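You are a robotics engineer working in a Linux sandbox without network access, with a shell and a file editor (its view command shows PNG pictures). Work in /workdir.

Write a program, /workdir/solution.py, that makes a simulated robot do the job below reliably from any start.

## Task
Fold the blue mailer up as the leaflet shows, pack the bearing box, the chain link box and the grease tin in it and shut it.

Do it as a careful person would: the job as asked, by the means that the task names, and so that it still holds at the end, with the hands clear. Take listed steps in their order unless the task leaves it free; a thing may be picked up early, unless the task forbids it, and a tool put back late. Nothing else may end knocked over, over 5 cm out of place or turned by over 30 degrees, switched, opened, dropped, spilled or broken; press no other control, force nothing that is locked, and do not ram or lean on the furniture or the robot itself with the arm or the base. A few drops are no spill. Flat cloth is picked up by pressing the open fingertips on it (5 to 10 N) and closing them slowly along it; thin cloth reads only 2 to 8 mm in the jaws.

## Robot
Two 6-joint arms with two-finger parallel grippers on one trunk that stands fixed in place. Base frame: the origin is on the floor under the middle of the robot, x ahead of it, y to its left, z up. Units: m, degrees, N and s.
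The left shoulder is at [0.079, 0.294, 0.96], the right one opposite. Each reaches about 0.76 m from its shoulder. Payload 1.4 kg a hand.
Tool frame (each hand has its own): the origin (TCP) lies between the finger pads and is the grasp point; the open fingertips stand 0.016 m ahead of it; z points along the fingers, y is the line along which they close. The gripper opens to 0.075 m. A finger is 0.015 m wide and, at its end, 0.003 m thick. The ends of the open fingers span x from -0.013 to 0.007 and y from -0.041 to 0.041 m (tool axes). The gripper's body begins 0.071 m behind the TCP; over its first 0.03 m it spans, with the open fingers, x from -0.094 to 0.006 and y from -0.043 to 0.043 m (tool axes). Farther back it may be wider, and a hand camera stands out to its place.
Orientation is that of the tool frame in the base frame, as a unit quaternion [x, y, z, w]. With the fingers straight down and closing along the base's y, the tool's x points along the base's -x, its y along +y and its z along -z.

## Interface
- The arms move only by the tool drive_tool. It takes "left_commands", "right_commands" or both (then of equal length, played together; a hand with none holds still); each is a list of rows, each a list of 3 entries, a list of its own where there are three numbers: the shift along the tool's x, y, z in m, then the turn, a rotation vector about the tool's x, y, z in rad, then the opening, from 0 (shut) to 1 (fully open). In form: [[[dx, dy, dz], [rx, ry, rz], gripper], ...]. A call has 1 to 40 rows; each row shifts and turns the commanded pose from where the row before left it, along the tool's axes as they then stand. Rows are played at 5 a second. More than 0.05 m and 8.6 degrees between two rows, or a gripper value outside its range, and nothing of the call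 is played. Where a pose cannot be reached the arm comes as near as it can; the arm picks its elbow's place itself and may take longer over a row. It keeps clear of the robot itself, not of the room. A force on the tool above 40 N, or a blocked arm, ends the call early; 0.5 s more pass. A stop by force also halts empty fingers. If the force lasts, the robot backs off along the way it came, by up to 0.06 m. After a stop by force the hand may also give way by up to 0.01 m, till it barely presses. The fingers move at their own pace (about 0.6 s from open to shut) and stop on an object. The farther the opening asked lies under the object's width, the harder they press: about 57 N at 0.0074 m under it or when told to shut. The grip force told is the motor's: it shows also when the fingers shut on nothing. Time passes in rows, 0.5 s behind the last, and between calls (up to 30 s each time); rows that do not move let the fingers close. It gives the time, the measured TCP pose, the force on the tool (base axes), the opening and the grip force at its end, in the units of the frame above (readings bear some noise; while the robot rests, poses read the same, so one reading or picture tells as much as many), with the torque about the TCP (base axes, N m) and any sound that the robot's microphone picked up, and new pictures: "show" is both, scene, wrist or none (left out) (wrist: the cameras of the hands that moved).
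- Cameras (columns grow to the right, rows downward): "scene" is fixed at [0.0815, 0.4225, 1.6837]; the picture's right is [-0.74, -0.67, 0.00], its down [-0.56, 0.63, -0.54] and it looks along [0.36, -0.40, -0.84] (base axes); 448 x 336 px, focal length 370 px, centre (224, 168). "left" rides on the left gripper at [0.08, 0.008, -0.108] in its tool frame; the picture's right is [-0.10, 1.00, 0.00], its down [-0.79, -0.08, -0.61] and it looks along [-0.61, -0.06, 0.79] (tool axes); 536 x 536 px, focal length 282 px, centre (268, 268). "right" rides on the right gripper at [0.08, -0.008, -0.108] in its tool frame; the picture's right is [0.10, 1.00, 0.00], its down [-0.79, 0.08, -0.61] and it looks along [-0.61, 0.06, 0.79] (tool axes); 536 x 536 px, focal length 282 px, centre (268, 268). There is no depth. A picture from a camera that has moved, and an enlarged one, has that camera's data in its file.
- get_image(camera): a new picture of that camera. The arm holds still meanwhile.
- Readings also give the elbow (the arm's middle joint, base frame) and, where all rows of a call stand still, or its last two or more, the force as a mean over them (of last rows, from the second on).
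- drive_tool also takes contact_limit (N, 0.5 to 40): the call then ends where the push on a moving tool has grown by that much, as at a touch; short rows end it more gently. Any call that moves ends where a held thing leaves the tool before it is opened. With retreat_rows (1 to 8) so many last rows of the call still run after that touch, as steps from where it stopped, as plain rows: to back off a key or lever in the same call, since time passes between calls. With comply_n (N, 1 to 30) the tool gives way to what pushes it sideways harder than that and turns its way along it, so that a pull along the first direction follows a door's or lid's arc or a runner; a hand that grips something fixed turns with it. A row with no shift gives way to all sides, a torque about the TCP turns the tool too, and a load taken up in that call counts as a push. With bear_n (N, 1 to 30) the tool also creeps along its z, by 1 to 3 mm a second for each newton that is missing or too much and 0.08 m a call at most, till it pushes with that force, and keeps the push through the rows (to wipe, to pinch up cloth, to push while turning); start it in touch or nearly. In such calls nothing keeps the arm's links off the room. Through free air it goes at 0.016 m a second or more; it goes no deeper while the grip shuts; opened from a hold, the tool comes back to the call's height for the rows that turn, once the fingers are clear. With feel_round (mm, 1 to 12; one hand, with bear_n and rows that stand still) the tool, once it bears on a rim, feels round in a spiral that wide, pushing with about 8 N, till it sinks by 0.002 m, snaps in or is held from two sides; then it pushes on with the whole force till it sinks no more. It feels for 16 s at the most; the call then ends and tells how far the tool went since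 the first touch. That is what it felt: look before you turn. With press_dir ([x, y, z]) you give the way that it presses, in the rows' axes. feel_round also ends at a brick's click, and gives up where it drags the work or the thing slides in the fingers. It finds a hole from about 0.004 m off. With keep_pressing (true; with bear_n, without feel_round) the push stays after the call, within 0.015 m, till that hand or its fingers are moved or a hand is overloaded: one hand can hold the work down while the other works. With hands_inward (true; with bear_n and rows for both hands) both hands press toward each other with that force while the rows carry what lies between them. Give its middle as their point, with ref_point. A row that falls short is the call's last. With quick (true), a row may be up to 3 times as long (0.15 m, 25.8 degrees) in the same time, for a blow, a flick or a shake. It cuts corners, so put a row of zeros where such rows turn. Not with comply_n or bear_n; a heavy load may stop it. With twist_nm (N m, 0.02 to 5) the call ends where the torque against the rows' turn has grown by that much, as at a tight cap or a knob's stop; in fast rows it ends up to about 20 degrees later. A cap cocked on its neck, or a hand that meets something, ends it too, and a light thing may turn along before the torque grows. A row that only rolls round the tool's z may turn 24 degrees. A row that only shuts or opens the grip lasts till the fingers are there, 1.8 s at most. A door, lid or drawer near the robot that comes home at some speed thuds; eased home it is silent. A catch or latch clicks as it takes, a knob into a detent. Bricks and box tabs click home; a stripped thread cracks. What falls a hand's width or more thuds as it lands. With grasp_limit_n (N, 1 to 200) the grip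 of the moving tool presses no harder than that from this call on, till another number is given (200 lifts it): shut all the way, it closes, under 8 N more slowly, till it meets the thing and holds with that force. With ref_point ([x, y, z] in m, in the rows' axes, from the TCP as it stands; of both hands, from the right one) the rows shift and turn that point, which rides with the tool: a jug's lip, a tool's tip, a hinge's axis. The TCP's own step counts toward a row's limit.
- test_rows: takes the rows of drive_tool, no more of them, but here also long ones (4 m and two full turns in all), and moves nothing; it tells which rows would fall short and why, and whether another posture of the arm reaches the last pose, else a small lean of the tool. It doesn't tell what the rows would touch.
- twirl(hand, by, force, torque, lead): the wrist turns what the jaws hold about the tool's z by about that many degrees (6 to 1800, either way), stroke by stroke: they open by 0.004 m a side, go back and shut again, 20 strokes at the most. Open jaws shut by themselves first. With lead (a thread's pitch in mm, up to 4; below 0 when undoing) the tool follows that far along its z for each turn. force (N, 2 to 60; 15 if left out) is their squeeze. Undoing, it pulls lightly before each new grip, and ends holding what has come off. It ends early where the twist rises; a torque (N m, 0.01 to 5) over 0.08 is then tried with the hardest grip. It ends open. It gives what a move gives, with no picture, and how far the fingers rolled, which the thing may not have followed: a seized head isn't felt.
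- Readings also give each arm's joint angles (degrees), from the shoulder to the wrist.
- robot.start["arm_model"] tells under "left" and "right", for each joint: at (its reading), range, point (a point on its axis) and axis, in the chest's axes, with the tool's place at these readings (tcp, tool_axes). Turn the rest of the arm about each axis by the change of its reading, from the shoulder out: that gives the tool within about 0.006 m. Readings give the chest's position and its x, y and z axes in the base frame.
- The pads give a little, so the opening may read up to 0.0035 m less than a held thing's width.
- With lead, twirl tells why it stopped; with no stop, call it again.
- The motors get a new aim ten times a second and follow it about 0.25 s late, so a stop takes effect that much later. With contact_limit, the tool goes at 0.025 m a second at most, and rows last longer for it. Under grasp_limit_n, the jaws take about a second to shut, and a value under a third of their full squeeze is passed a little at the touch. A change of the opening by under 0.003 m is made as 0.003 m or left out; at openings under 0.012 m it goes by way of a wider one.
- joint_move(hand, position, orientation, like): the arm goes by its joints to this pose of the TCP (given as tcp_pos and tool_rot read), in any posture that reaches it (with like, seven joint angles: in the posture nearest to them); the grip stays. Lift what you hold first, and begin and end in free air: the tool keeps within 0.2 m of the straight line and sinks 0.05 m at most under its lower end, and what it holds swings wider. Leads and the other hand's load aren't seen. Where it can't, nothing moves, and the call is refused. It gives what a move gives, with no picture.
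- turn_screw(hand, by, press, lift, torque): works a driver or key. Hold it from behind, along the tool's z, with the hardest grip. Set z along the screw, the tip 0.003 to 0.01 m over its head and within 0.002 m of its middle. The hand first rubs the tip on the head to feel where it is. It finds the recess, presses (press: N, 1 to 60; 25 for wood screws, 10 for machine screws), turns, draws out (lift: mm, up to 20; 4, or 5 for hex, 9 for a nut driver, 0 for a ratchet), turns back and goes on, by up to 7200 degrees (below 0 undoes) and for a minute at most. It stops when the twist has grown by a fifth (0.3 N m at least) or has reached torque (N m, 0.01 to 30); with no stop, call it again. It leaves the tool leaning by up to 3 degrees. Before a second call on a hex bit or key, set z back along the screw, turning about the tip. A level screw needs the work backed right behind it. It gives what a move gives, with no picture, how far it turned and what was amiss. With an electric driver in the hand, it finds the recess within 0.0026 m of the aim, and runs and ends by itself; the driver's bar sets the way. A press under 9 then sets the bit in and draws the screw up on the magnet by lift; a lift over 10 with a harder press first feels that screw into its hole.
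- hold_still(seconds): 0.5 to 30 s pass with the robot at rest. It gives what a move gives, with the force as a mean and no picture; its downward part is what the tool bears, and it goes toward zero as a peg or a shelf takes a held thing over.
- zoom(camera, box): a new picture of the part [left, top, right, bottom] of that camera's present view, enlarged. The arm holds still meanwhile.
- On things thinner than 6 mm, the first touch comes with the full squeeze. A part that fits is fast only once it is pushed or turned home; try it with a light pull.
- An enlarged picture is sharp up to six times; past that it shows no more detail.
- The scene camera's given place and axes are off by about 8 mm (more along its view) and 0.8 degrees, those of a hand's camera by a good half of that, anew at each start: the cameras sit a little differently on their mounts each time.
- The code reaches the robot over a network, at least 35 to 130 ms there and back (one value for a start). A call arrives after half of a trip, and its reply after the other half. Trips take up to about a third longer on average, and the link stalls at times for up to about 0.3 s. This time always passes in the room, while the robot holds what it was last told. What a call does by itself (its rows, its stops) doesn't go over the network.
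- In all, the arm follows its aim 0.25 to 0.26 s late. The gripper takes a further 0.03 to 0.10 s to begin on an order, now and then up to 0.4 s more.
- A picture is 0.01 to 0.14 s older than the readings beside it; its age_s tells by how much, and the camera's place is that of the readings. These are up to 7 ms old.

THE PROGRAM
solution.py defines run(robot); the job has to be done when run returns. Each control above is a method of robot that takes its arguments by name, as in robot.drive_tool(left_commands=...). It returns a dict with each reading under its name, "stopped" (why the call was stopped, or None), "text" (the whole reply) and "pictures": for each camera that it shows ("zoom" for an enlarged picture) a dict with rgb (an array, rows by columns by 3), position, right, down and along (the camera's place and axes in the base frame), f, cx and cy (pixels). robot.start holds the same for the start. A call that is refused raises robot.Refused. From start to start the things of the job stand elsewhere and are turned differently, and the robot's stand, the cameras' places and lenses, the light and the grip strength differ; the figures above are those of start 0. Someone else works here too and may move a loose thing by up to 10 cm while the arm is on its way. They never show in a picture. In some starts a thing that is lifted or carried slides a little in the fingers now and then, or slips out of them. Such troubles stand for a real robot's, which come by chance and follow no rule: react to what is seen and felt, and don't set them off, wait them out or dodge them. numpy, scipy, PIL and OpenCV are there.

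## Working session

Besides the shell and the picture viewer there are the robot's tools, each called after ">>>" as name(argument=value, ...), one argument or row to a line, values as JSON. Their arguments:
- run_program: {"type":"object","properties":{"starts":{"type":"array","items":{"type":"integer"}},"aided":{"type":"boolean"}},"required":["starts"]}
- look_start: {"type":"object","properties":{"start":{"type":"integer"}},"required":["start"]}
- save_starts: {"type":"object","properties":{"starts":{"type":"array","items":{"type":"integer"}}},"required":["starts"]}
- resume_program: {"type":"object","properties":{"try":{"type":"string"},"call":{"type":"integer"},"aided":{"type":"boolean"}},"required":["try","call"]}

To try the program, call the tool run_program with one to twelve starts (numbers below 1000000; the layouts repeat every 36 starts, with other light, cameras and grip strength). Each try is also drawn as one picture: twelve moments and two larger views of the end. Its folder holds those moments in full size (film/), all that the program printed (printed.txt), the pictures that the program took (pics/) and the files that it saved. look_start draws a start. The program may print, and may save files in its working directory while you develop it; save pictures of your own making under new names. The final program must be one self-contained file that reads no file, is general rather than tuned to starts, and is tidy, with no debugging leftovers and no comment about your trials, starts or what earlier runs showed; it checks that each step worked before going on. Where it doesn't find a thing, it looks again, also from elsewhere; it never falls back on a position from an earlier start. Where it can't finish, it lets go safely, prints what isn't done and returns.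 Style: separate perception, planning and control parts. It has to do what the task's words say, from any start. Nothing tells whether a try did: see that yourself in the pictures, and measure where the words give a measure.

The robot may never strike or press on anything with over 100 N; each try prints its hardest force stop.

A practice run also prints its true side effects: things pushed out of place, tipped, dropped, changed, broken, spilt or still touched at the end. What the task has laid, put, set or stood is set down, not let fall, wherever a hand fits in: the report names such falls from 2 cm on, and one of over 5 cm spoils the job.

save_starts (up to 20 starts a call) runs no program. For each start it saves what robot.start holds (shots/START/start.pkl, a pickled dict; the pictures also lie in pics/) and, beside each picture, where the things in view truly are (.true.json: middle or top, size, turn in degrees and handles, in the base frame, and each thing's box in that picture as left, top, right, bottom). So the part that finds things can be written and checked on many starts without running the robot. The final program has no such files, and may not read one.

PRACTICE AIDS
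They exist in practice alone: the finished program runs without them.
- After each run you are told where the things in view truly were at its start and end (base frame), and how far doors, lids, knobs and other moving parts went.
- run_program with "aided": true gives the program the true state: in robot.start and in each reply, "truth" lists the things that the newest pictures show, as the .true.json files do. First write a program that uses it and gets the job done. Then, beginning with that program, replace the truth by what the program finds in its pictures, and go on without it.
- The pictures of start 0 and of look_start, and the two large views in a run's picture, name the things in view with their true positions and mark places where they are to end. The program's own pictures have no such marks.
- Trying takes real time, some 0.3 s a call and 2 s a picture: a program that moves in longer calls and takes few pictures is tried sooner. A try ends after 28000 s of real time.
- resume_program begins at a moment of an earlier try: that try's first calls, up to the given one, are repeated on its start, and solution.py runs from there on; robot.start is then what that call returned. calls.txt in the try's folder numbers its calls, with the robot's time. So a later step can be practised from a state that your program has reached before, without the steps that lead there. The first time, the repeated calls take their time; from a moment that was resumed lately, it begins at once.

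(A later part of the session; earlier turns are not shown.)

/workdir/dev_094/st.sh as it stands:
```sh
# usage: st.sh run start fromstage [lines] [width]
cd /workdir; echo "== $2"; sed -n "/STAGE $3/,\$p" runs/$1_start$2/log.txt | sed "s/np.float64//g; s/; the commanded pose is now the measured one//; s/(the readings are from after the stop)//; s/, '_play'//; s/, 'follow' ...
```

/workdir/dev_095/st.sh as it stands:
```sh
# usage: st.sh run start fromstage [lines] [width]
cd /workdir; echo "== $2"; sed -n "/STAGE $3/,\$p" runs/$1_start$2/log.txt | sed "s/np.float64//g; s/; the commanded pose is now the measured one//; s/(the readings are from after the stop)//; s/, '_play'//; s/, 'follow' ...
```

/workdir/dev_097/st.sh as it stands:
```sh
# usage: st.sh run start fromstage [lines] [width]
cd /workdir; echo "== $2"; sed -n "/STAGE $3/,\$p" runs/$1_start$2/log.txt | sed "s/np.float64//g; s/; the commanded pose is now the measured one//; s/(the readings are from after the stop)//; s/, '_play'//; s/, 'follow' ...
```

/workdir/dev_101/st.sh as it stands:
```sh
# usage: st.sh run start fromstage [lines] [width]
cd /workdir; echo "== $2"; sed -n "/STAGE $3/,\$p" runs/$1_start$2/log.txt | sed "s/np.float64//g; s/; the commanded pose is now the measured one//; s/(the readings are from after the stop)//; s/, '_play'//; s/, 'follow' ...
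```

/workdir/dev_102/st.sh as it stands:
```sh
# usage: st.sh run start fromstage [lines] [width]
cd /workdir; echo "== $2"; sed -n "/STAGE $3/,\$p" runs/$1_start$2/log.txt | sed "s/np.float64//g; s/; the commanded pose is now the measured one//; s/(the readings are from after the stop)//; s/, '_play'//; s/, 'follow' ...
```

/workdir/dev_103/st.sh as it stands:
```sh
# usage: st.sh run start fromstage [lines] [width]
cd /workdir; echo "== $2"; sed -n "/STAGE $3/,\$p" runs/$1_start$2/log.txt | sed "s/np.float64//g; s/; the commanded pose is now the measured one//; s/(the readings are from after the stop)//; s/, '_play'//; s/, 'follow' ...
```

```bash
cd /workdir; cat dev/e_plan.py; sed -n 1,80p dev/b_model.py
```

```text
# =============================================================================
# Planning: free space
# =============================================================================

class Step:
    """A true tool pose to pass, with the gap of the fingers (m), the force to exert (N)
    and the bends that the mailer should then have.

    foot: the x from which on the bench has to bear it; berth: how much further than usual it keeps off the card."""

    def __init__(self, pose, gap=None, force=(0, 0, 0), speed=None, bends=None):
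        self.pose, self.gap, self.force = pose, gap, np.array(force, float)
        self.speed, self.bends, self.fits, self.foot, self.berth = speed, bends, True, np.inf, 0.0


def _hand_spheres():
    """Spheres that fill the shut hand (x, y, z, radius), and how each moves with the gap."""
    spheres = []
    for height, thick, width in ((2, 3, 12), (8, 4, 18), (15, 5, 24), (24, 6.5, 32),
                                 (35, 10, 42), (49, 14, 56), (66, 21, 84)):
        for x in np.linspace(6 - thick / 2, 6 - width + thick / 2, int(np.ceil(width / max(thick, 7)))):
            spheres += [(x, side * thick / 2, 16 - height, thick / 2, side / 2) for side in (1, -1)]
    spheres += [(x, y, -88, 19, 0) for x in (-77, -44, -11) for y in (-28, 0, 28)]
    spheres += [(-44, 0, -122, 34, 0), (-44, 0, -160, 34, 0),
                (88, 0, -116, 20, 0), (55, 0, -128, 10, 0), (20, 0, -138, 12, 0)]
    spheres = np.array(spheres, float)
    return spheres[:, :4] * MM, spheres[:, 4]


HAND_SPHERES, HAND_SLIDE = _hand_spheres()
FINGER_END = np.count_nonzero(HAND_SPHERES[:, 2] > -0.012)


def arm_spheres(model, q, gap):
    """Spheres round the hand and the arm, from the fingertips to the elbow."""
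    return _spheres(*model.forward(q), gap)


def _spheres(tool, joints, gap):
    hand = tool @ (HAND_SPHERES[:, :3] + np.outer(HAND_SLIDE * gap, EY))
    _, shoulder, elbow, wrist, knuckle, _ = joints
    links = [np.r_[knuckle, 0.052], np.r_[(knuckle + wrist) / 2, 0.05], np.r_[(shoulder + elbow) / 2, 0.045]]
    links += [np.r_[wrist + (elbow - wrist) * k, 0.054] for k in (0, 0.25, 0.5, 0.75, 1)]
    return np.vstack([np.c_[hand, HAND_SPHERES[:, 3]], links])


def outside(*excess):
    return np.linalg.norm(np.maximum(excess, 0), axis=0)


def body_clearance(chain, q, gap):
    """How far this command keeps off those that the robot refuses: near its shelf, shoulder or upper arm."""
    tool, joints, _ = chain.forward(q)
    spheres = _spheres(tool, joints, gap)[:len(HAND_SPHERES) + 2]
    centres, radii = spheres[:, :3], np.maximum(spheres[:, 3], 0.02 * (np.arange(len(spheres)) > FINGER_END))
    shelf = outside(centres[:, 0] - 0.16, centres[:, 2] - 0.85)
    shoulder = outside(np.linalg.norm(centres[:, :2] - joints[0, :2], axis=1), centres[:, 2] - 0.93) - 0.045
    upper = joints[2] - joints[1]
    nearest = joints[1] + np.outer(np.clip((centres - joints[1]) @ upper / (upper @ upper), 0, 1), upper)
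    return (np.min([shelf, shoulder, np.linalg.norm(centres - nearest, axis=1) - 0.042], 0) - radii).min() - 0.008


class Room:
    """The bench, the walls, a door frame on the left, and on the right the tray, the leaflet behind it and the rack beside it.

    front: the x of the bench's front edge; tray: where the spares were first seen, which tells how far off the leaflet and the rack must be;
    spares: the poses of those that are in the way."""

    def __init__(self, front=0.0, tray=(), spares=None):
        self.front, self.clutter, self.leaflet, self.rack, self.things = front, 0.025, 0.49, -0.41, None
        if len(tray) == len(SPARES):
            self.clutter, self.leaflet = 0.004, max(0.49, max(x for x, _, _ in tray) + 0.055)
            self.rack = min(self.rack, min(y for _, y, _ in tray) - 0.14)
        if spares:
            self.things = cKDTree(np.vstack([pose @ spare.cloud for spare, pose in spares.items()]))

    def clearance(self, spheres):
        x, y, z, radius = spheres.T
        tray = outside(y, z - BENCH - self.clutter)
        if self.things:
            tray = np.minimum(tray, self.things.query(spheres[:, :3])[0] - 0.004)
        leaflet = outside(y - 0.07, 0.85 * (self.leaflet - x) + 0.52 * (z - BENCH), z - 1.02)
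        rack = outside(y - self.rack, 0.36 - x)
        door = outside(x - 0.28, 0.6 - y)
        return np.min([z - BENCH, 0.72 - x, 0.64 - y, y + 0.58, tray, leaflet, rack, door], 0) - radius


ROOM = Room()


def sphere_distances(ours, theirs):
    if len(theirs) == 0:
        return np.full(len(ours), np.inf)
    between = np.linalg.norm(ours[:, None, :3] - theirs[:, :3], axis=2)
    return (between - theirs[:, 3]).min(1) - ours[:, 3]


class Space:
    """What an arm has to keep clear of: the room, card, and the other arm's spheres."""

    ARM_MARGIN = 0.018

    def __init__(self, cloud, other=NO_SPHERES, room=ROOM):
        self.tree, self.other, self.room = cKDTree(cloud), other, room

    def clearance(self, spheres, touching=False, berth=0.0):
        """The least distance to anything; when touching, the fingers' ends may meet card and bench."""
        card = self.tree.query(spheres[:, :3], distance_upper_bound=0.1)[0] - CARD / 2 - spheres[:, 3]
        room = self.room.clearance(spheres)
        if touching:
            card[:FINGER_END] = np.inf
            room[:FINGER_END] = 3 * room[:FINGER_END] + 0.012
        return min(card.min() - berth, room.min(), self.arm_clearance(spheres))

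    def arm_clearance(self, spheres):
        return sphere_distances(spheres, self.other).min() - self.ARM_MARGIN


def find_posture(model, pose, near=None):
    """Joint angles for a true tool pose, or None."""
    bearing = np.radians(heading(pose.p - model.chain.points[0])) * np.sign(model.chain.axes[0, 2])
    seeds = [np.r_[bearing, np.radians([35, 90, 55, 90, roll])] for roll in (-60, 60)]
    for seed in seeds if near is None else [near]:
        q, miss = model.solve(pose, seed)
        if miss < 5e-4 and body_clearance(model.chain, q, 0.03) > 0:
            return q
    return None


def posture_for(model, pose):
    q = find_posture(model, pose)
    if q is None:
        raise JobFailed(f"the arm cannot reach {np.round(pose.p, 3)}")
    return q


def joint_margin(model, q):
    """Degrees to the nearest joint limit."""
    return np.degrees(min((q - model.chain.limits[:, 0]).min(), (model.chain.limits[:, 1] - q).min()))


def find_route(model, start, goal, gap, space, load=np.zeros((0, 3)), margin=0.015):
    """Postures that lead from start to goal through free space; load: points of a held thing, in the tool's frame."""
    def room_at(q):
        held = np.c_[model.tool(q) @ load, np.full(len(load), 0.006)]
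        return min(space.clearance(np.vstack([held, arm_spheres(model, q, gap)])), body_clearance(model.chain, q, gap) + 0.005)

    leeway = [(q, min(margin, room_at(q) - 0.002)) for q in (start, goal)]

    def free(a, b):
        for k in np.linspace(0, 1, int(np.degrees(np.abs(b - a).max()) / 2) + 2)[1:]:
            q = a + (b - a) * k
            needed = min(least + 0.06 * np.abs(q - end).max() for end, least in leeway)
            if room_at(q) < min(margin, needed):
                return False
        return True

    def ways_out(q):
        pose, out = model.tool(q), [q]
        for shift in (-0.05 * pose.R[:, 2], 0.06 * EZ, -0.1 * pose.R[:, 2], 0.12 * EZ):
            backed = find_posture(model, pose.shifted(shift), q)
            if backed is not None and free(q, backed):
                out.append(backed)
        return out

    if free(start, goal):
        return [goal]
    exits, entries = ways_out(start), ways_out(goal)
    pairs = [(a, b) for a in exits for b in entries]
    for a, b in sorted(pairs, key=lambda ab: np.abs(ab[0] - start).sum() + np.abs(ab[1] - goal).sum()):
        if free(a, b):
            return [a, b, goal]
    chance = np.random.default_rng(0)
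    low, high = model.chain.limits.T
    for attempt in range(300):
        a, b = pairs[chance.integers(len(pairs))]
        via = a + (b - a) * chance.uniform(0, 1, 6) + chance.normal(0, 0.1 + attempt / 500, 6)
        via = np.clip(via - [0, chance.uniform(0, 0.6), 0, 0, 0, 0], low + 0.1, high - 0.1)
        if room_at(via) > margin and free(a, via) and free(via, b):
            return [a, via, b, goal]
    raise JobFailed("there is no free way for the arm")


class Stroke:
    """Steps for one hand, in named parts, checked for reach and room; it may touch the handled panels."""

    def __init__(self, handled=(), **parts):
        self.handled, self.parts, self.grips, self.clasps, self.design = handled, parts, {}, False, None
        self.postures, self.spheres, self.merit = [], [], -np.inf

    def steps(self):
        return [step for part in self.parts.values() for step in part]

    def rate(self, model, space_at, to_beat=-np.inf):
        """The merit is the least of all margins, in mm of room or degrees of joint range."""
        q, gap, bends, merit = None, 0.0, {}, np.inf
        for step in self.steps():
            gap, bends = gap if step.gap is None else step.gap, step.bends or bends
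            space = space_at(bends, self.handled)
            q = find_posture(model, step.pose, q) if step.fits and step.foot > space.room.front else None
            if q is None:
                return
            spheres = arm_spheres(model, q, gap)
            room = space.clearance(spheres, touching=True, berth=step.berth)
            self.postures.append(q)
            self.spheres.append(spheres)
            command = q + model.chain.lead(q, step.force)
            if step.force.any():
                self.spheres.append(arm_spheres(model, command, gap))
                room = min(room, space.arm_clearance(self.spheres[-1]))
            merit = min(merit, room / MM + 6, body_clearance(model.chain, command, gap) / MM,
                        joint_margin(model, q), (np.degrees(q[2]) - 22) / 1.5)
            if merit <= to_beat:
                return
        self.merit = merit

    def push(self):
        """The strongest level force."""
        return max((step.force for step in self.steps()), key=lambda force: np.linalg.norm(force[:2]))

    def swept(self):
        """Spheres round all the room that the arm takes on its way."""
        spheres = np.vstack(self.spheres)
        return spheres[np.unique(np.round(spheres / 0.004), axis=0, return_index=True)[1]]


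def spaces(mailer, room, others=NO_SPHERES):
    """Gives the Space for any bends of this mailer."""
    space = cache(lambda bends, handled: Space(mailer.bent(dict(bends)).cloud(handled), others, room))
    return lambda bends, handled: space(tuple(bends.items()), handled)


def spaces_beside(mailer, room, work):
    """Gives the Space that another hand's stroke, and the card that it moves, leave free."""
    shapes = [mailer.bent(dict(bends)) for bends in {tuple((step.bends or {}).items()) for step in work.steps()}]
    space = cache(lambda handled: Space(np.vstack([shape.cloud(handled) for shape in [mailer, *shapes]]), work.swept(), room))
    return lambda bends, handled: space(handled)


def drawn_up(design, mailer):
    """A design makes a stroke for a mailer; the stroke keeps its design."""
    stroke = design(mailer)
    stroke.design = design
    return stroke


def choose_stroke(model, mailer, designs, space_at, enough=12.0):
    """Of these ways to do a thing, the first with enough margin, or else the one with the most; None if none works."""
    best = None
    for design in designs:
        stroke = drawn_up(design, mailer)
        stroke.rate(model, space_at, best.merit if best else 0.0)
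        if stroke.merit > (best.merit if best else 0.0):
            best = stroke
            if best.merit >= enough:
                break
    return best


def choose_from_groups(model, mailer, groups, space_at, margin=4.0):
    """The best stroke of the first group that has one with this margin, or else of all; None if none works.

    A group is a list of designs, or a function that makes one."""
    strokes = []
    for group in groups:
        stroke = choose_stroke(model, mailer, group(model, mailer, space_at) if callable(group) else group, space_at)
        if stroke and stroke.merit > margin:
            return stroke
        strokes += [stroke] if stroke else []
    return max(strokes, key=lambda stroke: stroke.merit, default=None)


# =============================================================================
# The mailer: its own frame has the origin on the middle of the floor's upper
# face, x toward the lid, y to the left and z up.
# =============================================================================

CARD = 0.003
HALF_DEPTH, HALF_WIDTH, WALL = 0.0564, 0.0933, 0.0628


def in_outline(outline, point):
    return cv2.pointPolygonTest((outline[:, :2] / MM).astype("f4"),
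                                (float(point[0] / MM), float(point[1] / MM)), False) >= 0


def outline_samples(outline, spacing):
    """Points along an outline and the outward normals there."""
    for a, b in zip(outline, np.roll(outline, -1, 0)):
        length = np.linalg.norm(b - a)
        if length < 0.006:
            continue
        along = (b - a) / length
        normal = np.cross(along, EZ)
        if in_outline(outline, (a + b) / 2 + normal * 0.5 * MM):
            normal = -normal
        for s in np.linspace(0.002, length - 0.002, max(2, int(length / spacing))):
            yield a + along * s, normal


class Panel:
    """A flat piece of the blank, hinged to its parent; a positive angle folds it up."""

    def __init__(self, parent, hinge, axis, outline):
        self.parent = parent
        self.hinge = np.r_[np.array(hinge) * MM, -CARD / 2]
        self.axis = np.r_[axis, 0.0]
        self.outline = np.c_[np.array(outline, float) * MM, np.zeros(len(outline))]
        hull = ConvexHull(self.outline[:, :2])
        self.side_middles = np.c_[hull.points[hull.simplices].mean(1), np.zeros(len(hull.simplices))]
        hull = hull.equations
        self.normals = np.vstack([EZ, -EZ, np.c_[hull[:, :2], np.zeros(len(hull))]])
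        self.offsets = np.r_[0, CARD, -hull[:, 2]]
        low, high = self.outline.min(0), self.outline.max(0)
        grid = np.mgrid[low[0]:high[0]:0.006, low[1]:high[1]:0.006].reshape(2, -1).T
        self.cloud = np.array([np.r_[p, 0] for p in grid if self.covers(p)]
                              + [p for p, _ in outline_samples(self.outline, 0.005)]) - EZ * CARD / 2

    def covers(self, point):
        return in_outline(self.outline, point)


def _mirrored(points):
    return [(x, -y) for x, y in points]


def _both_sides(half):
    return half + _mirrored(half)[::-1]


def _blank():
    panels = {
        "floor": Panel(None, (0, 0), (1, 0), _both_sides([(-56.4, 93.3), (56.4, 93.3)])),
        "front": Panel("floor", (-56.4, 0), (0, 1), _both_sides(
            [(-108.6, 3), (-111, 8.5), (-119, 11.4), (-119, 90), (-56.4, 90)])),
        "back": Panel("floor", (56.4, 0), (0, -1), _both_sides([(56.4, 90), (119.3, 90)])),
        "lid": Panel("back", (119.3, 0), (0, -1), _both_sides([(119.3, 82.3), (228.6, 82.3)])),
        "tuck": Panel("lid", (228.6, 0), (0, -1), _both_sides(
            [(228.6, 77.3), (265, 77.3), (273, 75.6), (280, 71), (284.4, 64), (286, 56)])),
    }
    ear = [(59.5, 89.9), (59.5, 138.3), (64, 142.4), (101, 142.4), (115.2, 117), (117, 89.9)]
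    sides = [
        ("ear_back", "back", (88, 89.9), ear),
        ("ear_front", "front", (-88, 89.9), [(-x, y) for x, y in ear]),
        ("outer", "floor", (0, 93.3), [(-56.4, 93.3), (-57.8, 98), (-57.8, 156.3),
                                       (57.8, 156.3), (57.8, 98), (56.4, 93.3)]),
        ("top", "outer", (0, 156.3), [(-53.7, 156.3), (-53.7, 163), (53.7, 163), (53.7, 156.3)]),
        ("inner", "top", (0, 163), [(-53.7, 163), (-50.5, 223.8), (50.5, 223.8), (53.7, 163)]),
        ("wing", "lid", (174, 81.6), [(122, 81.6), (123, 89), (127, 99.3), (136, 112.7),
                                      (149.7, 124.5), (168.5, 135.9), (203.4, 135.9), (222, 81.6)]),
    ]
    for side in (1, -1):
```

```bash
cd /workdir; for f in runs/107_start*/log.txt runs/101_start*/log.txt; do awk '/STAGE s03/{f=1} /STAGE s04/{f=0} f' $f | grep "plan . push" | tail -1 | cut -c25-110; done | sort | uniq -c; sh dev/st.sh 107 115 s09 150 170 | grep -v "^plan . NONE" | uniq | head -120
```

```text
      1 t -0.012 0.044 166 0.03 0.004 z[ 0.1 -0.2 -1 ] z[ 0.1 -0.2 -1 ] m20 
      1 t -0.012 0.044 166 0.03 0.004 z[ 0.4 -0.7 -0.6] z[ 0.3 -0.6 -0.7] m20 
      7 t -0.012 0.044 166 0.03 0.004 z[-0 -0.5 -0.9] z[ 0.3 -0.6 -0.7] m12 
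      7 t -0.012 0.044 166 0.03 0.004 z[-0 -0.5 -0.9] z[ 0.3 -0.6 -0.7] m13 
      2 t -0.012 0.044 166 0.03 0.004 z[-0 -0.5 -0.9] z[ 0.3 -0.6 -0.7] m14 
      2 t -0.012 0.044 166 0.03 0.004 z[-0 -0.5 -0.9] z[ 0.3 -0.6 -0.7] m15 
      3 t -0.012 0.044 166 0.03 0.004 z[-0 -0.5 -0.9] z[ 0.3 -0.6 -0.7] m16 
== 115
STAGE s09 roll in the right side wall #352 t975
plan L draw back 1 31 -1 m16 
plan R press right [ 0  -0.025 0  ] (40, 0, 0) m7 
plan R press right [-0.008 -0.025 0  ] (40, 0, 0) m15 
  see#356 [0.383 0.24 ] -0 s0.92/127 innerR=8(1) 
  see#360 [0.385 0.239] 0 s0.87/170 innerR=8(1) 
      #363 ebL=89
      #364 back=87
      #365 ebL=87
  see#368 [0.385 0.239] 0 s0.84/230 back=87 ebL=87 outerR=32(35) innerR=8(1) 
  see#368 [0.385 0.239] 0 s0.85/231 back=86 ebL=88 outerR=32(35) innerR=8(1) 
plan R roll -1 -0.014 30 -1 m13 
plan L clasp front 0.065 -34 1 m10 
   resync 371 left [-0.8  0.5 -1.8  2.3  0.  -1.1] 
  see#374 [0.385 0.239] 0 s0.95/192 innerR=10(1) 
      #377 back=84 front=87 M=[0.392, 0.243, 0.742] 1 t0
  see#379 [0.392 0.245] 2 s0.90/318 innerR=8(1) 
      #382 innerR=6 outerR=90 topR=26
     > roll_s sweep [90, 15, 88, 88] err [-1  4  0] F [-3 -5  1] g28.9/0 | T 90 26 6 87 84
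      #383 innerR=10 topR=71
     > roll_s sweep [90, 45, 88, 88] err [ 9 -2 -1] F [ 2 -1  0] g45.6/0 | T 90 71 10 87 84
      #384 topR=81
     > roll_s sweep [90, 45, 88, 88] err [ 5 -3 -1] F [-1 -4  2] g42.6/1 | T 90 81 9 87 84
      #385 innerR=45 topR=98
     > roll_s lower [90, 75, 88, 88] err [3 0 1] F [-2 -6  4] g36.7/1 | T 90 98 45 87 86
      #386 innerR=102 topR=71
     > roll_s pinch [] err [6 2 1] F [1 2 0] g13.1/32 | T 90 71 102 87 86
      #387 innerR=79 outerR=88
     > roll_s reopen [90, 75, 88, 88] err [ 0 -1 -9] F [-2 -6  1] g36.3/0 | T 88 73 79 87 86
      #388 innerR=96 topR=74
     > roll_s nip [] err [ 1  1 -5] F [2 4 1] g16.6/7 | T 90 74 96 87 86
      #389 innerR=81
     > roll_s reopen [90, 75, 88, 88] err [-2 -2 -9] F [-2 -6  2] g35.9/0 | T 88 72 81 87 86
      #390 innerR=112 topR=68
     > roll_s pinch [] err [ 2 -1 -6] F [ 3  5 -2] g8.6/33 | T 90 68 112 87 86
      #391 innerR=108
     > roll_s reopen [90, 75, 88, 88] err [ -4  -8 -15] F [-3 -7  1] g35.9/0 | T 90 70 108 87 86
     > roll_s nip [] err [ 1 -1 -2] F [0 1 0] g8.7/27 | T 90 70 110 87 86
     > roll_s iron [] err [-3 -3  6] F [-4 -5 22] g8.7/28 | T 90 70 110 87 86
     > roll_s leave [90, 90, 88, 88] err [  0  -4 -13] F [-2 -3 -1] g30.0/0 | T 90 70 107 87 86
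  see#397 [0.395 0.246] 2 s0.83/287 front=87 back=85 outerR=89 innerR=90(107) [innerR]
  see#397 [0.394 0.245] 2 s0.68/292 front=87 back=85 efR=87(90) outerR=54(90) innerR=58(107) [outerR, innerR]
  see#399 [0.395 0.245] 2 s0.63/398 front=87 back=85 outerR=90 innerR=90(107) [innerR]
  see#399 [0.395 0.244] 2 s0.48/448 front=87 back=85 efR=87(90) outerR=54(90) innerR=58(107) [outerR, innerR, floor]
  see#399 [0.395 0.245] 2 s0.63/400 front=87 back=85 outerR=90 innerR=89(107) [innerR]
  see#401 [0.395 0.246] 2 s0.62/592 front=87 back=85 outerR=90 innerR=91(106) [front, innerR]
  see#401 [0.394 0.245] 2 s0.49/649 front=87 back=85 ebR=87(90) efR=87(90) outerR=54(90) innerR=57(106) [front, outerR, innerR, floor]
  see#401 [0.395 0.246] 2 s0.63/592 front=87 back=85 outerR=89 innerR=90(106) [front, innerR]
  see#401 [0.395 0.246] 2 s0.63/589 front=87 back=85 outerR=89 innerR=91(106) [front, innerR]
plan R seat -1 22 -0.018 34 0 -1 m15 
  see#403 [0.393 0.246] 2 s0.81/176 innerR=90(106) 
      #405 innerR=105 topR=71
     > seat_s work [] err [ 0 -2 -1] F [-3 -4 16] g0.0/30 | T 90 71 105 87 86
     > seat_s leave [] err [ 1 -4 -6] F [ 0 -1 -2] g0.0/30 | T 90 70 106 87 86
  see#408 [0.394 0.245] 2 s0.84/280 front=87 back=85 outerR=89 innerR=91(106) [innerR]
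  see#408 [0.394 0.244] 2 s0.67/305 front=87 back=85 efR=87(90) outerR=54(90) innerR=57(106) [outerR, innerR]
  see#410 [0.395 0.245] 2 s0.88/455 front=87 back=85 outerR=90 innerR=92(105) 
  see#410 [0.394 0.244] 2 s0.66/521 front=87 back=85 efR=87(90) outerR=54(90) innerR=57(105) [outerR, innerR]
  see#410 [0.395 0.245] 2 s0.88/455 front=87 back=85 outerR=90 innerR=93(105) [innerR]
plan R roll -1 -0.01 38 -1 m11 
plan L clasp front 0.065 -34 1 m10 
  see#413 [0.393 0.243] 2 s0.88/212 innerR=92(105) 
      #415 M=[0.396, 0.245, 0.742] 4 t0
      #416 ebR=88 innerR=65 outerR=52 topR=51
  see#417 [0.394 0.247] 4 s0.62/241 ebR=91(88) outerR=92(52) innerR=92(65) 
      #418 ebR=95
      #419 outerR=55
      #421 ebR=91 outerR=52
     > roll_s sweep [90, 90, 88, 88] err [ 1  6 15] F [0 0 1] g40.0/0 | T 52 53 65 88 85
      #422 ebR=105 efR=99 outerR=55 topR=54
     > roll_s sweep [90, 90, 88, 88] err [ 1  8 17] F [-4 -7 10] g40.0/0 | T 55 54 65 88 85
     > roll_s lower [90, 90, 88, 88] err [ 2 10 35] F [-6 -6 13] g37.1/1 | T 55 54 65 88 86
FAIL the inner wall would not go down [run, work, attempt, close_side, roll_side]
free_hands #423
      #425 ebR=82 efR=91 outerR=43
   resync 426 right [ -0.2   0.5  13.9 -15.2  -1.6   0.5] astray
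   resync 427 left [-0.1  0.2 -0.4  0.3  0.5 -0.2] 
  see#432 [0.397 0.246] 4 s0.93/281 front=85 back=86 ebL=86 efL=90 ebR=85(82) efR=85(91) outerR=41 innerR=44(65) [ebR, efR, innerR]
  see#432 [0.397 0.246] 4 s0.93/267 front=85 back=86 ebL=86 efL=90 ebR=91(82) efR=91 outerR=90(43) innerR=90(65) [ebR, efR, outerR, innerR]
  see#432 [0.397 0.246] 4 s0.93/282 front=85 back=86 ebL=86 efL=90 ebR=68(82) efR=87(91) outerR=41 innerR=52(65) [ebR, efR, innerR]
  see#434 [0.397 0.245] 4 s0.88/492 front=85 back=86 ebL=86 efL=91 ebR=85(82) efR=82(91) outerR=43 innerR=60(65) [ebR, efR]
  see#434 [0.397 0.245] 4 s0.81/485 front=85 back=86 ebL=86 efL=90 ebR=77(82) efR=89 outerR=90(43) innerR=94(65) [ebR, efR, outerR, innerR]
  see#434 [0.397 0.245] 4 s0.88/493 front=85 back=86 ebL=86 efL=91 ebR=71(82) efR=74(91) outerR=43 innerR=60(65) [ebR, efR]
  see#434 [0.397 0.246] 4 s0.88/493 front=85 back=86 ebL=86 efL=91 ebR=87(82) efR=73(91) outerR=42 innerR=60(65) [ebR, efR]
  see#436 [0.397 0.245] 4 s0.82/702 front=85 back=86 ebL=87 efL=91 ebR=82 efR=85(91) outerR=42 innerR=60(65) [ebR]
  see#436 [0.397 0.245] 4 s0.74/707 front=85 back=86 ebL=87 efL=91 ebR=68(82) efR=112(91) outerR=88(43) innerR=95(65) [ebR, efR, outerR, innerR]
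  see#436 [0.397 0.245] 4 s0.82/691 front=85 back=86 ebL=87 efL=91 ebR=68(82) efR=94(91) outerR=43 innerR=60(65) [ebR, efR]
  see#436 [0.397 0.245] 4 s0.83/688 front=85 back=86 ebL=87 efL=91 ebR=90(82) efR=78(91) outerR=42 innerR=60(65) [ebR, efR]
  see#436 [0.397 0.245] 4 s0.82/699 front=85 back=86 ebL=87 efL=91 ebR=82 efR=93 outerR=43 innerR=60(65) [ebR, efR]
plan R roll -1 -0.01 38 -1 m11 
plan L clasp front 0.065 -34 1 m10 
  see#438 [0.396 0.245] 4 s0.93/217 efR=85(91) innerR=61(65) 
  see#442 [0.393 0.249] 6 s0.61/285 efR=85(91) innerR=60(65) 
      #443 ebR=96 outerR=50
      #446 ebR=91 outerR=90
     > roll_s sweep [90, 65, 88, 88] err [-2  0 -3] F [-3 -5  1] g40.6/1 | T 90 52 63 88 86
      #447 innerR=74 outerR=86 topR=63
     > roll_s sweep [90, 65, 88, 88] err [ -4  -7 -12] F [-1 -4  1] g40.6/0 | T 86 63 74 88 86
      #448 innerR=84 topR=72
     > roll_s lower [90, 75, 88, 88] err [ -4  -5 -10] F [-2 -6  1] g35.0/0 | T 88 72 84 88 86
      #449 innerR=108 outerR=90 M=[0.396, 0.246, 0.742] 6 t0
      #451 innerR=111 topR=69
     > roll_s pinch [] err [ 0 -3 -8] F [ 2  4 -4] g8.5/50 | T 90 69 111 88 86
      #452 innerR=85
     > roll_s reopen [90, 75, 88, 88] err [ -5  -3 -11] F [-3 -6  1] g35.6/0 | T 88 69 85 88 86
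      #453 innerR=111
     > roll_s nip [] err [-1 -4 -5] F [1 4 0] g8.7/31 | T 90 69 111 88 86
     > roll_s iron [] err [-6 -4  4] F [-4 -4 19] g8.7/30 | T 90 69 111 88 86
      #456 ebR=88 innerR=64 outerR=52 topR=52
     > roll_s leave [90, 90, 88, 88] err [-1 -3 -4] F [-1  0 -2] g30.2/0 | T 52 52 64 88 86
  see#458 [0.396 0.247] 6 s0.63/285 front=88 back=85 ebR=81(88) efR=85(89) outerR=91(52) innerR=90(64) [outerR, innerR]
  see#458 [0.397 0.248] 6 s0.77/297 front=88 back=85 outerR=51 innerR=58(64) 
   resync 458 right [ 0.1 -0.1 -0.5 -0.2 -0.   0.2] astray
  see#461 [0.397 0.247] 6 s0.62/484 front=88 back=85 ebR=81(88) efR=85(89) outerR=83(52) innerR=89(64) [outerR, innerR]
  see#461 [0.397 0.248] 6 s0.75/481 front=88 back=85 outerR=51 innerR=58(64) 
  see#461 [0.397 0.248] 6 s0.75/481 front=88 back=85 outerR=51 innerR=59(64) 
plan R roll -1 -0.01 38 -1 m11 
plan L clasp front 0.065 -34 1 m10 
   resync 462 left [-0.2 -0.  -0.3  0.5  0.8 -0.3] astray
```

```bash
cd /workdir; sh dev/st.sh 107 115 s09 400 150 | grep -E "^ +>|FAIL|plan R (roll|seat)" | uniq | tail -n +30 | cut -c1-120; echo; sh dev/st.sh 107 124 s09 400 150 | grep -E "^ +>|FAIL|plan R (roll|seat)" | uniq | grep -v sweep| cut -c1-120
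```

```text
     > roll_s iron [] err [-6 -4  4] F [-4 -4 19] g8.7/30 | T 90 69 111 88 86
     > roll_s leave [90, 90, 88, 88] err [-1 -3 -4] F [-1  0 -2] g30.2/0 | T 52 52 64 88 86
plan R roll -1 -0.01 38 -1 m11 
     > roll_s sweep [90, 63, 88, 88] err [-2  1 -3] F [-3 -4  1] g40.2/0 | T 90 52 64 88 85
     > roll_s sweep [90, 63, 88, 88] err [ -4  -5 -12] F [-2 -4  2] g40.2/0 | T 85 61 75 88 85
     > roll_s lower [90, 75, 88, 88] err [ -6  -3 -12] F [-3 -5  2] g36.3/0 | T 88 70 86 88 85
     > roll_s pinch [] err [ -2  -2 -11] F [2 6 1] g8.5/50 | T 90 68 112 88 85
     > roll_s reopen [90, 75, 88, 88] err [ -6  -3 -12] F [-2 -5  2] g35.7/0 | T 88 69 87 88 85
     > roll_s nip [] err [-2 -3 -6] F [2 4 0] g8.7/30 | T 90 70 110 88 85
     > roll_s iron [] err [-7 -3  2] F [-3 -1 19] g8.7/30 | T 90 69 111 88 85
     > roll_s leave [90, 90, 88, 88] err [ 0 -4 -6] F [ 0 -1 -1] g29.6/0 | T 90 70 107 88 85
plan R seat -1 25 -0.018 34 0 -1 m16 
     > seat_s work [] err [-3  3 -3] F [-1 -2 15] g0.0/36 | T 55 52 66 88 85
     > seat_s leave [] err [-2  0 -3] F [ 0  0 -3] g0.0/36 | T 52 52 66 88 85
plan R roll -1 -0.01 38 -1 m11 
     > roll_s sweep [90, 64, 88, 88] err [-2  1  0] F [-2 -5  0] g40.0/1 | T 90 51 64 88 84
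     > roll_s sweep [90, 64, 88, 88] err [ -4  -4 -11] F [-3 -4  2] g40.0/0 | T 85 60 76 88 84
     > roll_s lower [90, 75, 88, 88] err [ -6  -3 -13] F [-3 -5  1] g35.7/0 | T 88 70 86 89 85
     > roll_s pinch [] err [ -2  -2 -11] F [3 6 1] g8.5/49 | T 90 71 109 89 85
     > roll_s reopen [90, 75, 88, 88] err [ -7  -8 -15] F [-2 -7  1] g35.7/0 | T 90 70 109 88 85
     > roll_s nip [] err [ 0 -2 -4] F [2 2 0] g8.8/24 | T 90 69 111 88 85
     > roll_s iron [] err [-4 -3  4] F [-3 -2 19] g8.8/23 | T 90 69 111 88 85
     > roll_s leave [90, 90, 88, 88] err [ 0 -3 -7] F [ 0  0 -3] g29.8/0 | T 90 70 108 88 85
plan R seat -1 28 -0.018 34 0 -1 m16 
     > seat_s work [] err [-2 -2 -4] F [ 1 -1 14] g0.0/8 | T 90 70 107 89 85
     > seat_s leave [] err [ 0 -4 -4] F [ 0 -1 -2] g0.0/7 | T 90 70 107 89 85
plan R roll -1 -0.01 38 -1 m11 
     > roll_s sweep [90, 90, 88, 88] err [ 1 -1  0] F [-1 -5  1] g40.0/1 | T 87 53 67 88 84
     > roll_s sweep [90, 90, 88, 88] err [ 0 -4 -6] F [-2 -4  2] g40.0/0 | T 84 58 73 88 84
     > roll_s lower [90, 90, 88, 88] err [-2 -4 -9] F [-2 -5  1] g37.2/0 | T 88 69 85 88 85
     > roll_s pinch [] err [ 0 -1 -7] F [ 2  5 -3] g8.5/50 | T 90 74 107 88 85
     > roll_s reopen [90, 90, 88, 88] err [ -4  -9 -12] F [-2 -6  1] g35.5/0 | T 90 74 105 88 85
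     > roll_s nip [] err [ 1 -1 -2] F [3 4 0] g9.2/9 | T 90 76 104 88 85
     > roll_s iron [] err [-2 -2 -2] F [-2 -2 14] g9.5/10 | T 90 80 100 88 88
     > roll_s leave [90, 90, 88, 88] err [ 0 -3 -4] F [ 1 -1 -2] g30.2/0 | T 90 80 99 88 88
     > roll_s sweep [90, 15, 88, 88] err [-2 -2 -1] F [0 3 3] g28.3/0 | T 90 24 10 88 88
     > roll_s sweep [90, 45, 88, 88] err [7 5 0] F [2 2 1] g46.1/0 | T 90 67 10 88 88
     > roll_s sweep [90, 45, 88, 88] err [ 1  8 -2] F [2 5 1] g41.0/2 | T 85 90 10 88 88
     > roll_s lower [90, 75, 88, 88] err [-2  2  1] F [0 2 5] g36.4/1 | T 89 98 45 88 88
     > roll_s pinch [] err [0 1 2] F [2 0 1] g8.6/50 | T 90 74 106 88 88
     > roll_s reopen [90, 75, 88, 88] err [-7  0 -4] F [-3  0  0] g35.6/0 | T 90 77 102 88 88
     > roll_s nip [] err [-6  1 -2] F [2 0 0] g8.8/29 | T 90 79 101 88 88
     > roll_s iron [] err [-11  -1   6] F [-5 -1 34] g8.8/28 | T 90 81 100 89 89
     > roll_s leave [90, 90, 88, 88] err [-2  0 -1] F [ 0  0 -2] g29.9/0 | T 90 81 99 89 89
     > tuck_b grasp [] err [1 0 9] F [-4 -5  0] g2.3/26 | T -1 0 88 96 89
     > tuck_b work [112, -29] err [-5  3  4] F [-5 -3  3] g2.3/26 | T -21 108 88 96 85
     > tuck_b back [58, -1] err [ 3 -1  4] F [-2 -1  0] g2.3/26 | T -6 64 88 96 89
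     > tuck_b leave [58, -1] err [ 0  0 -3] F [2 3 0] g30.3/0 | T -5 56 88 96 89
     > tuck_i work [26, 76] err [ 2 -2  0] F [4 3 2] g43.2/0 | T 22 77 88 96 91
     > tuck_i work [52, 95] err [5 3 5] F [1 4 3] g48.2/1 | T 46 90 89 96 91
     > tuck_i work [54, 119] err [6 2 2] F [-4 -1  3] g33.4/2 | T 49 118 89 96 91
     > tuck_i insert [74, 110] err [13 -2 10] F [-4  2  8] g37.1/4 | T 61 122 89 96 91
     > shut_s work [91, 90] err [-2 -6 -8] F [-2 -2 13] g56.6/1 | T 91 88 89 96 91
     > shut_s leave [91, 90] err [-1 -3 -4] F [ 0  1 -2] g56.3/0 | T 91 88 89 96 91

plan R roll -1 -0.014 30 -1 m13 
     > roll_s lower [90, 75, 88, 88] err [-2 -1  3] F [-1 -4  3] g35.1/1 | T 90 97 45 87 86
     > roll_s pinch [] err [ 1 -2  4] F [2 6 2] g8.5/44 | T 90 70 110 87 86
     > roll_s reopen [90, 75, 88, 88] err [-4 -3 -5] F [-3 -5  0] g35.7/0 | T 88 70 82 87 86
     > roll_s nip [] err [-2  0  1] F [3 5 1] g15.1/8 | T 90 74 97 87 86
     > roll_s reopen [90, 75, 88, 88] err [-4 -5 -7] F [-4 -7  2] g36.4/0 | T 88 70 84 87 86
     > roll_s pinch [] err [ 1 -2 -3] F [ 1  4 -3] g8.6/39 | T 90 70 110 87 86
     > roll_s reopen [90, 75, 88, 88] err [ -4 -11 -13] F [-2 -5  0] g35.6/0 | T 90 69 109 87 86
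     > roll_s nip [] err [ 0 -2  0] F [-1 -1  0] g8.7/30 | T 90 70 110 87 86
     > roll_s iron [] err [-6 -1  8] F [-4 -4 20] g8.7/31 | T 90 70 110 87 86
     > roll_s leave [90, 90, 88, 88] err [ 0 -4 -3] F [ 0  1 -1] g29.9/0 | T 90 70 107 87 86
plan R seat -1 22 -0.005 34 0 -1 m14 
     > seat_s work [] err [-4  0 -3] F [-1  1 18] g0.0/30 | T 90 71 105 87 86
     > seat_s leave [] err [ 0 -4 -4] F [-1 -2 -2] g0.0/30 | T 90 70 105 87 86
plan R roll -1 -0.01 32 -1 m13 
     > roll_s lower [90, 90, 88, 88] err [ 5  8 35] F [-5 -6 12] g36.9/0 | T 61 53 65 88 83
FAIL the inner wall would not go down [run, work, attempt, close_side, roll_side]
plan R roll -1 -0.01 32 -1 m14 
     > roll_s lower [90, 75, 88, 88] err [ -4  -2 -10] F [-3 -6  1] g36.1/1 | T 88 68 86 89 85
     > roll_s pinch [] err [ -1  -1 -10] F [ 4  6 -5] g8.6/35 | T 90 68 112 89 85
     > roll_s reopen [90, 75, 88, 88] err [ -8  -9 -15] F [-3 -6  0] g36.3/0 | T 90 70 108 89 85
     > roll_s nip [] err [-1 -2 -4] F [2 4 0] g8.8/21 | T 90 69 111 89 85
     > roll_s iron [] err [-7 -1  3] F [-3 -2 18] g8.8/21 | T 90 70 110 89 85
     > roll_s leave [90, 90, 88, 88] err [ 0 -4 -4] F [ 0 -1 -2] g29.6/0 | T 90 69 109 89 85
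plan R seat -1 22 -0.005 34 0 -1 m14 
     > seat_s work [] err [-3 -2 -5] F [-2 -2 16] g0.0/39 | T 90 70 108 89 85
     > seat_s leave [] err [ 1 -3 -2] F [-1  0 -1] g0.0/38 | T 90 70 108 89 85
plan R roll -1 -0.01 32 -1 m14 
     > roll_s lower [90, 90, 88, 88] err [ -5  -9 -12] F [-2 -6  0] g37.1/0 | T 90 70 107 88 84
     > roll_s pinch [] err [ -2  -2 -10] F [3 6 0] g8.5/50 | T 90 68 112 88 84
     > roll_s reopen [90, 90, 88, 88] err [-4 -1 -9] F [-3 -6  2] g35.6/0 | T 88 67 86 88 84
     > roll_s nip [] err [-1 -2 -5] F [ 2  4 -1] g8.7/31 | T 90 69 111 88 84
     > roll_s iron [] err [-7 -1  3] F [ 0 -1 20] g8.6/32 | T 90 69 111 88 84
     > roll_s leave [90, 90, 88, 88] err [-1 -2 -6] F [ 0  0 -1] g29.6/0 | T 90 70 108 88 84
plan R seat -1 25 -0.005 34 0 -1 m15 
     > seat_s work [] err [-3  0 -5] F [ 0  0 13] g0.0/26 | T 90 70 106 88 84
     > seat_s leave [] err [-1 -4 -5] F [-1  0 -3] g0.0/25 | T 90 70 106 88 84
plan R roll -1 -0.01 32 -1 m14 
     > roll_s lower [90, 90, 88, 88] err [ 2  7 34] F [-6 -6 12] g37.1/1 | T 60 52 65 88 84
FAIL the inner wall would not go down [run, work, attempt, close_side, roll_side]
plan R roll -1 -0.01 32 -1 m14 
     > roll_s lower [90, 75, 88, 88] err [ -5  -3 -10] F [-2 -6  1] g36.1/0 | T 88 68 87 88 85
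     > roll_s pinch [] err [-2 -1 -8] F [ 3  5 -2] g8.5/50 | T 90 73 108 88 85
     > roll_s reopen [90, 75, 88, 88] err [ -7  -8 -14] F [-3 -6  0] g36.5/0 | T 90 73 106 88 85
     > roll_s nip [] err [-1 -2 -3] F [3 5 0] g8.8/30 | T 90 75 105 88 85
     > roll_s iron [] err [-7 -1  5] F [-3 -3 17] g8.8/30 | T 90 75 105 88 85
     > roll_s leave [90, 90, 88, 88] err [ 0 -3 -4] F [ 0  0 -1] g29.6/0 | T 90 77 102 88 85
plan R seat -1 22 -0.005 34 0 -1 m14 
     > seat_s work [] err [-2  1 -6] F [ 0  2 15] g0.0/38 | T 90 85 96 88 85
     > seat_s leave [] err [ 0 -1  1] F [ 0  0 -1] g0.0/38 | T 90 84 96 88 85
     > roll_s lower [90, 75, 88, 88] err [-3  1 -1] F [-1  1  4] g36.7/1 | T 90 99 45 88 88
     > roll_s pinch [] err [-1  1  2] F [2 0 1] g8.5/50 | T 90 72 108 88 88
     > roll_s reopen [90, 75, 88, 88] err [-5  1 -2] F [-2  0  0] g35.7/0 | T 90 77 103 88 88
     > roll_s nip [] err [-5  1 -2] F [ 3  0 -1] g9.4/8 | T 90 80 101 88 88
     > roll_s iron [] err [-11  -1 -11] F [ 1  0 15] g9.4/8 | T 90 80 100 89 88
     > roll_s leave [90, 90, 88, 88] err [-3  1 -2] F [-1  1 -2] g30.2/0 | T 90 80 99 89 88
     > tuck_b grasp [] err [0 0 0] F [-4 -3  0] g2.3/26 | T -2 0 88 94 89
     > tuck_b work [112, -29] err [-7  2  6] F [-4 -2  3] g2.3/26 | T -16 103 88 94 85
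     > tuck_b back [58, -1] err [ 1 -1 -1] F [ 0 -1  0] g2.3/26 | T -1 59 88 94 89
     > tuck_b leave [58, -1] err [ 1 -1 -3] F [2 4 0] g30.4/0 | T -1 53 88 94 89
     > tuck_i work [28, 76] err [ 1 -1  0] F [3 2 2] g43.2/0 | T 26 72 88 94 91
     > tuck_i work [52, 95] err [0 2 2] F [0 3 3] g48.2/1 | T 48 90 89 94 91
     > tuck_i work [54, 119] err [ 4 -1  2] F [-4 -1  4] g34.1/2 | T 48 120 89 94 91
     > tuck_i insert [74, 110] err [13 -6  7] F [-5  1  8] g37.1/5 | T 60 132 89 94 91
     > shut_s work [91, 90] err [-6 -5 -7] F [-1  0 12] g56.9/0 | T 91 88 89 94 91
     > shut_s leave [91, 90] err [-3 -3 -5] F [ 0  0 -2] g56.8/0 | T 91 88 89 94 91
```

```bash
cd /workdir; cat tmp/rl.py | head -30; python3 tmp/rl.py s09 107 | cut -c1-220; python3 tmp/rl.py s10 107 | cut -c1-220
```

```text
import re,sys,glob
for run in sys.argv[2:]:
  for d in sorted(glob.glob(f'/workdir/runs/{run}_start*'),key=lambda s:int(s.split('start')[1])):
    t=open(d+'/log.txt').read()
    if 'STAGE '+sys.argv[1] not in t: continue
    t=t.split('STAGE '+sys.argv[1])[1].split('STAGE')[0].splitlines()
    out=[];plan='';n=0
    for l in t:
        m=re.match(r'plan [RL] roll -?1( \d+)? (\S+) (\d+) (-?1) (m\d+)',l)
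        if m: plan=f'{-float(m[2])*1e3:.0f}/{m[3]}/{m[4]} {m[5]}'
        m=re.match(r'\s+> (roll_s|seat_s) (\w+) .*err (\[.*?\]) F (\[.*?\]) (?:g\S+ )?\| T (.*)',l)
        if m:
            T=m[5].split()
            if m[2]=='sweep': sw=f'{T[1]}/{T[2]}'
            if m[2]=='lower': n+=1; out.append(f'\n    {plan} sw {sw} lo {T[1]}/{T[2]}')
            if m[2]=='pinch': out.append(f'pi {T[1]}/{T[2]}'+''.join(re.findall(r' g\d\S+',l)))
            if m[2]=='nip': out.append(f'nip {T[1]}/{T[2]}'+''.join(re.findall(r' g\d\S+',l)))
            if m[2]=='iron': out.append(f'ir {T[1]}/{T[2]} f{T[3]} b{T[4]} dz{m[3].strip("[]").split()[2]} F{m[4].strip("[]").split()[2]}')
            if m[2]=='leave' and m[1]=='roll_s': out.append(f'lv {T[0]}/{T[1]}/{T[2]}')
            if m[2]=='work': out.append(f'SEAT {T[1]}/{T[2]}')
        if 'SOUND' in l: out.append('*'*l.count('click'))
        if l.startswith('FAIL'): out.append('FAIL')
    print(d.split('/')[-1][4:],' '.join(out[:int(40)]))
start88 
    14/30/-1 m13 sw 80/11 lo 95/48 pi 75/95 g14.6/43 nip 74/97 g16.8/8 pi 71/109 g8.6/50 nip 72/108 g9.0/23 ir 73/107 f88 b85 dz7 F20 lv 90/75/104 ** SEAT 81/98
start89 
    14/30/-1 m13 sw 80/9 lo 94/50 pi 71/109 g8.5/50 nip 70/110 g8.8/22 ir 74/107 f87 b85 dz5 F21 lv 90/76/103 ** SEAT 83/97
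start101 
    14/30/-1 m12 sw 78/10 lo 97/46 pi 78/90 g16.2/42 nip 81/85 g18.6/9 pi 70/110 g8.4/45 nip 71/110 g8.7/28 ir 71/109 f87 b86 dz9 F22 lv 90/69/109 SEAT 70/108 
    10/32/-1 m13 sw 70/107 lo 70/107 pi 68/112 g8.4/44 nip 72/108 g9.0/11 ** ir 81/100 f88 b88 dz-6 F16 lv 90/81/99
start109 
    18/26/-1 m12 sw 77/10 lo 99/48 pi 70/110 g8.5/53 nip 72/99 g14.5/8 pi 69/111 g8.5/53 nip 70/104 g13.4/8 pi 69/111 g8.5/44 nip 70/104 g13.3/9 ** ir 80/100 f87 b85 dz-14 F13 lv 90/80/99
start111 
    14/30/-1 m13 sw 77/10 lo 99/42 pi 68/112 g8.5/52 nip 69/111 g9.0/10 ** ir 80/100 f87 b88 dz-4 F14 lv 90/80/99
start112 
    14/30/-1 m13 sw 76/9 lo 93/48 pi 76/94 g14.9/40 nip 74/95 g17.4/8 pi 74/106 g8.7/50 nip 77/103 g9.3/10 ** ir 80/100 f88 b85 dz-2 F15 lv 90/80/99
start115 
    14/30/-1 m13 sw 81/9 lo 98/45 pi 71/102 g13.1/32 nip 74/96 g16.6/7 pi 68/112 g8.6/33 nip 70/110 g8.7/27 ir 70/110 f87 b86 dz6 F22 lv 90/70/107 SEAT 71/105 
    10/38/-1 m11 sw 54/65 lo 54/65 FAIL 
    10/38/-1 m11 sw 63/74 lo 72/84 pi 69/111 g8.5/50 nip 69/111 g8.7/31 ir 69/111 f88 b86 dz4 F19 lv 52/52/64 
    10/38/-1 m11 sw 61/75 lo 70/86 pi 68/112 g8.5/50 nip 70/110 g8.7/30 ir 69/111 f88 b85 dz2 F19 lv 90/70/107 SEAT 52/66 
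    10/38/-1 m11 sw 60/76 lo 70/86 pi 71/109 g8.5/49 nip 69/111 g8.8/24 ir 69/111 f88 b85 dz4 F19 lv 90/70/108 SEAT 70/107 
    10/38/-1 m11 sw 58/73 lo 69/85 pi 74/107 g8.5/50 nip 76/104 g9.2/9 ** ir 80/100 f88 b88 dz-2 F14 lv 90/80/99
start118 
    10/38/-1 m11 sw 71/11 lo 96/45 pi 79/88 g15.7/41 nip 82/85 g18.5/8 pi 71/109 g8.5/50 nip 71/109 g9.1/11 ** ir 81/100 f87 b88 dz0 F17 lv 90/80/99
start120 
    10/38/-1 m2 sw 65/20 lo 43/88 FAIL FAIL FAIL
start124 
    14/30/-1 m13 sw 78/9 lo 97/45 pi 70/110 g8.5/44 nip 74/97 g15.1/8 pi 70/110 g8.6/39 nip 70/110 g8.7/30 ir 70/110 f87 b86 dz8 F20 lv 90/70/107 SEAT 71/105 
    10/32/-1 m13 sw 53/65 lo 53/65 FAIL 
    10/32/-1 m14 sw 58/73 lo 68/86 pi 68/112 g8.6/35 nip 69/111 g8.8/21 ir 70/110 f89 b85 dz3 F18 lv 90/69/109 SEAT 70/108 
    10/32/-1 m14 sw 70/107 lo 70/107 pi 68/112 g8.5/50 nip 69/111 g8.7/31 ir 69/111 f88 b84 dz3 F20 lv 90/70/108 SEAT 70/106 
    10/32/-1 m14 sw 52/66 lo 52/65 FAIL 
    10/32/-1 m14 sw 59/74 lo 68/87 pi 73/108 g8.5/50 nip 75/105 g8.8/30 ir 75/105 f88 b85 dz5 F17 lv 90/77/102 ** SEAT 85/96
start131 
    14/30/-1 m13 sw 78/10 lo 94/50 pi 69/111 g8.4/52 nip 69/111 g9.0/18 ir 73/108 f86 b85 dz5 F19 lv 90/74/105 ** SEAT 89/91
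start134 
    14/30/-1 m13 sw 80/10 lo 96/47 pi 72/108 g8.7/45 nip 71/109 g9.0/10 ** ir 81/100 f88 b85 dz-2 F18 lv 90/81/98
start88 
    18/23/-1 m14 sw 85/10 lo 100/46 pi 74/107 g8.6/50 ** nip 81/100 g9.0/24 ir 82/99 f89 b88 dz2 F28 lv 90/82/97
start89 
    18/23/-1 m12 sw 86/9 lo 100/46 pi 74/107 g8.7/49 ** nip 80/100 g8.8/32 ir 81/99 f89 b88 dz4 F34 lv 90/81/98
start101 
    22/20/-1 m15 sw 82/9 lo 100/46 pi 78/90 g16.5/39 nip 81/85 g18.6/12 pi 73/108 g8.7/45 nip 80/100 g9.3/11 ** ir 80/100 f89 b88 dz-10 F15 lv 90/80/99
start109 
    18/23/-1 m16 sw 86/9 lo 99/45 pi 77/92 g16.2/45 nip 82/84 g18.5/9 pi 72/108 g8.5/53 ** nip 80/100 g8.8/31 FAIL
start111 
    18/23/-1 m15 sw 92/7 lo 100/48 pi 78/90 g17.0/44 nip 80/86 g19.5/9 pi 72/108 g8.5/51 ** nip 80/100 g8.8/30 ir 81/99 f89 b88 dz1 F35 lv 90/82/97
start112 
    18/23/-1 m14 sw 84/9 lo 99/44 pi 78/90 g16.1/44 nip 83/83 g18.6/8 pi 72/108 g8.4/50 ** nip 80/101 g9.3/11 ir 80/101 f89 b88 dz-6 F17 lv 90/80/100
start115 
    18/20/-1 m10 sw 90/10 lo 98/45 pi 74/106 g8.6/50 nip 79/101 g8.8/29 ** ir 81/100 f89 b89 dz6 F34 lv 90/81/99
start118 
    22/20/-1 m16 sw 84/9 lo 100/44 pi 75/95 g15.0/40 nip 81/86 g18.1/8 pi 72/108 g8.6/50 ** nip 80/101 g8.9/29 ir 80/101 f89 b88 dz6 F32 lv 90/80/99
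start124 
    22/20/-1 m13 sw 83/9 lo 99/45 pi 72/108 g8.5/50 nip 80/101 g9.4/8 ** ir 80/100 f89 b88 dz-11 F15 lv 90/80/99
start131 
    18/23/-1 m16 sw 92/8 lo 100/46 pi 73/107 g8.4/48 ** nip 80/100 g9.0/26 ir 81/99 f89 b88 dz3 F33 lv 90/82/97
start134 
    18/23/-1 m13 sw 82/10 lo 100/43 pi 82/84 g17.1/44 nip 87/77 g19.4/8 pi 69/111 g8.7/42 nip 72/100 g14.8/8 pi 70/110 g8.4/46 nip 72/100 g14.8/8 ** ir 80/100 f89 b88 dz-10 F15 lv 90/80/99
```

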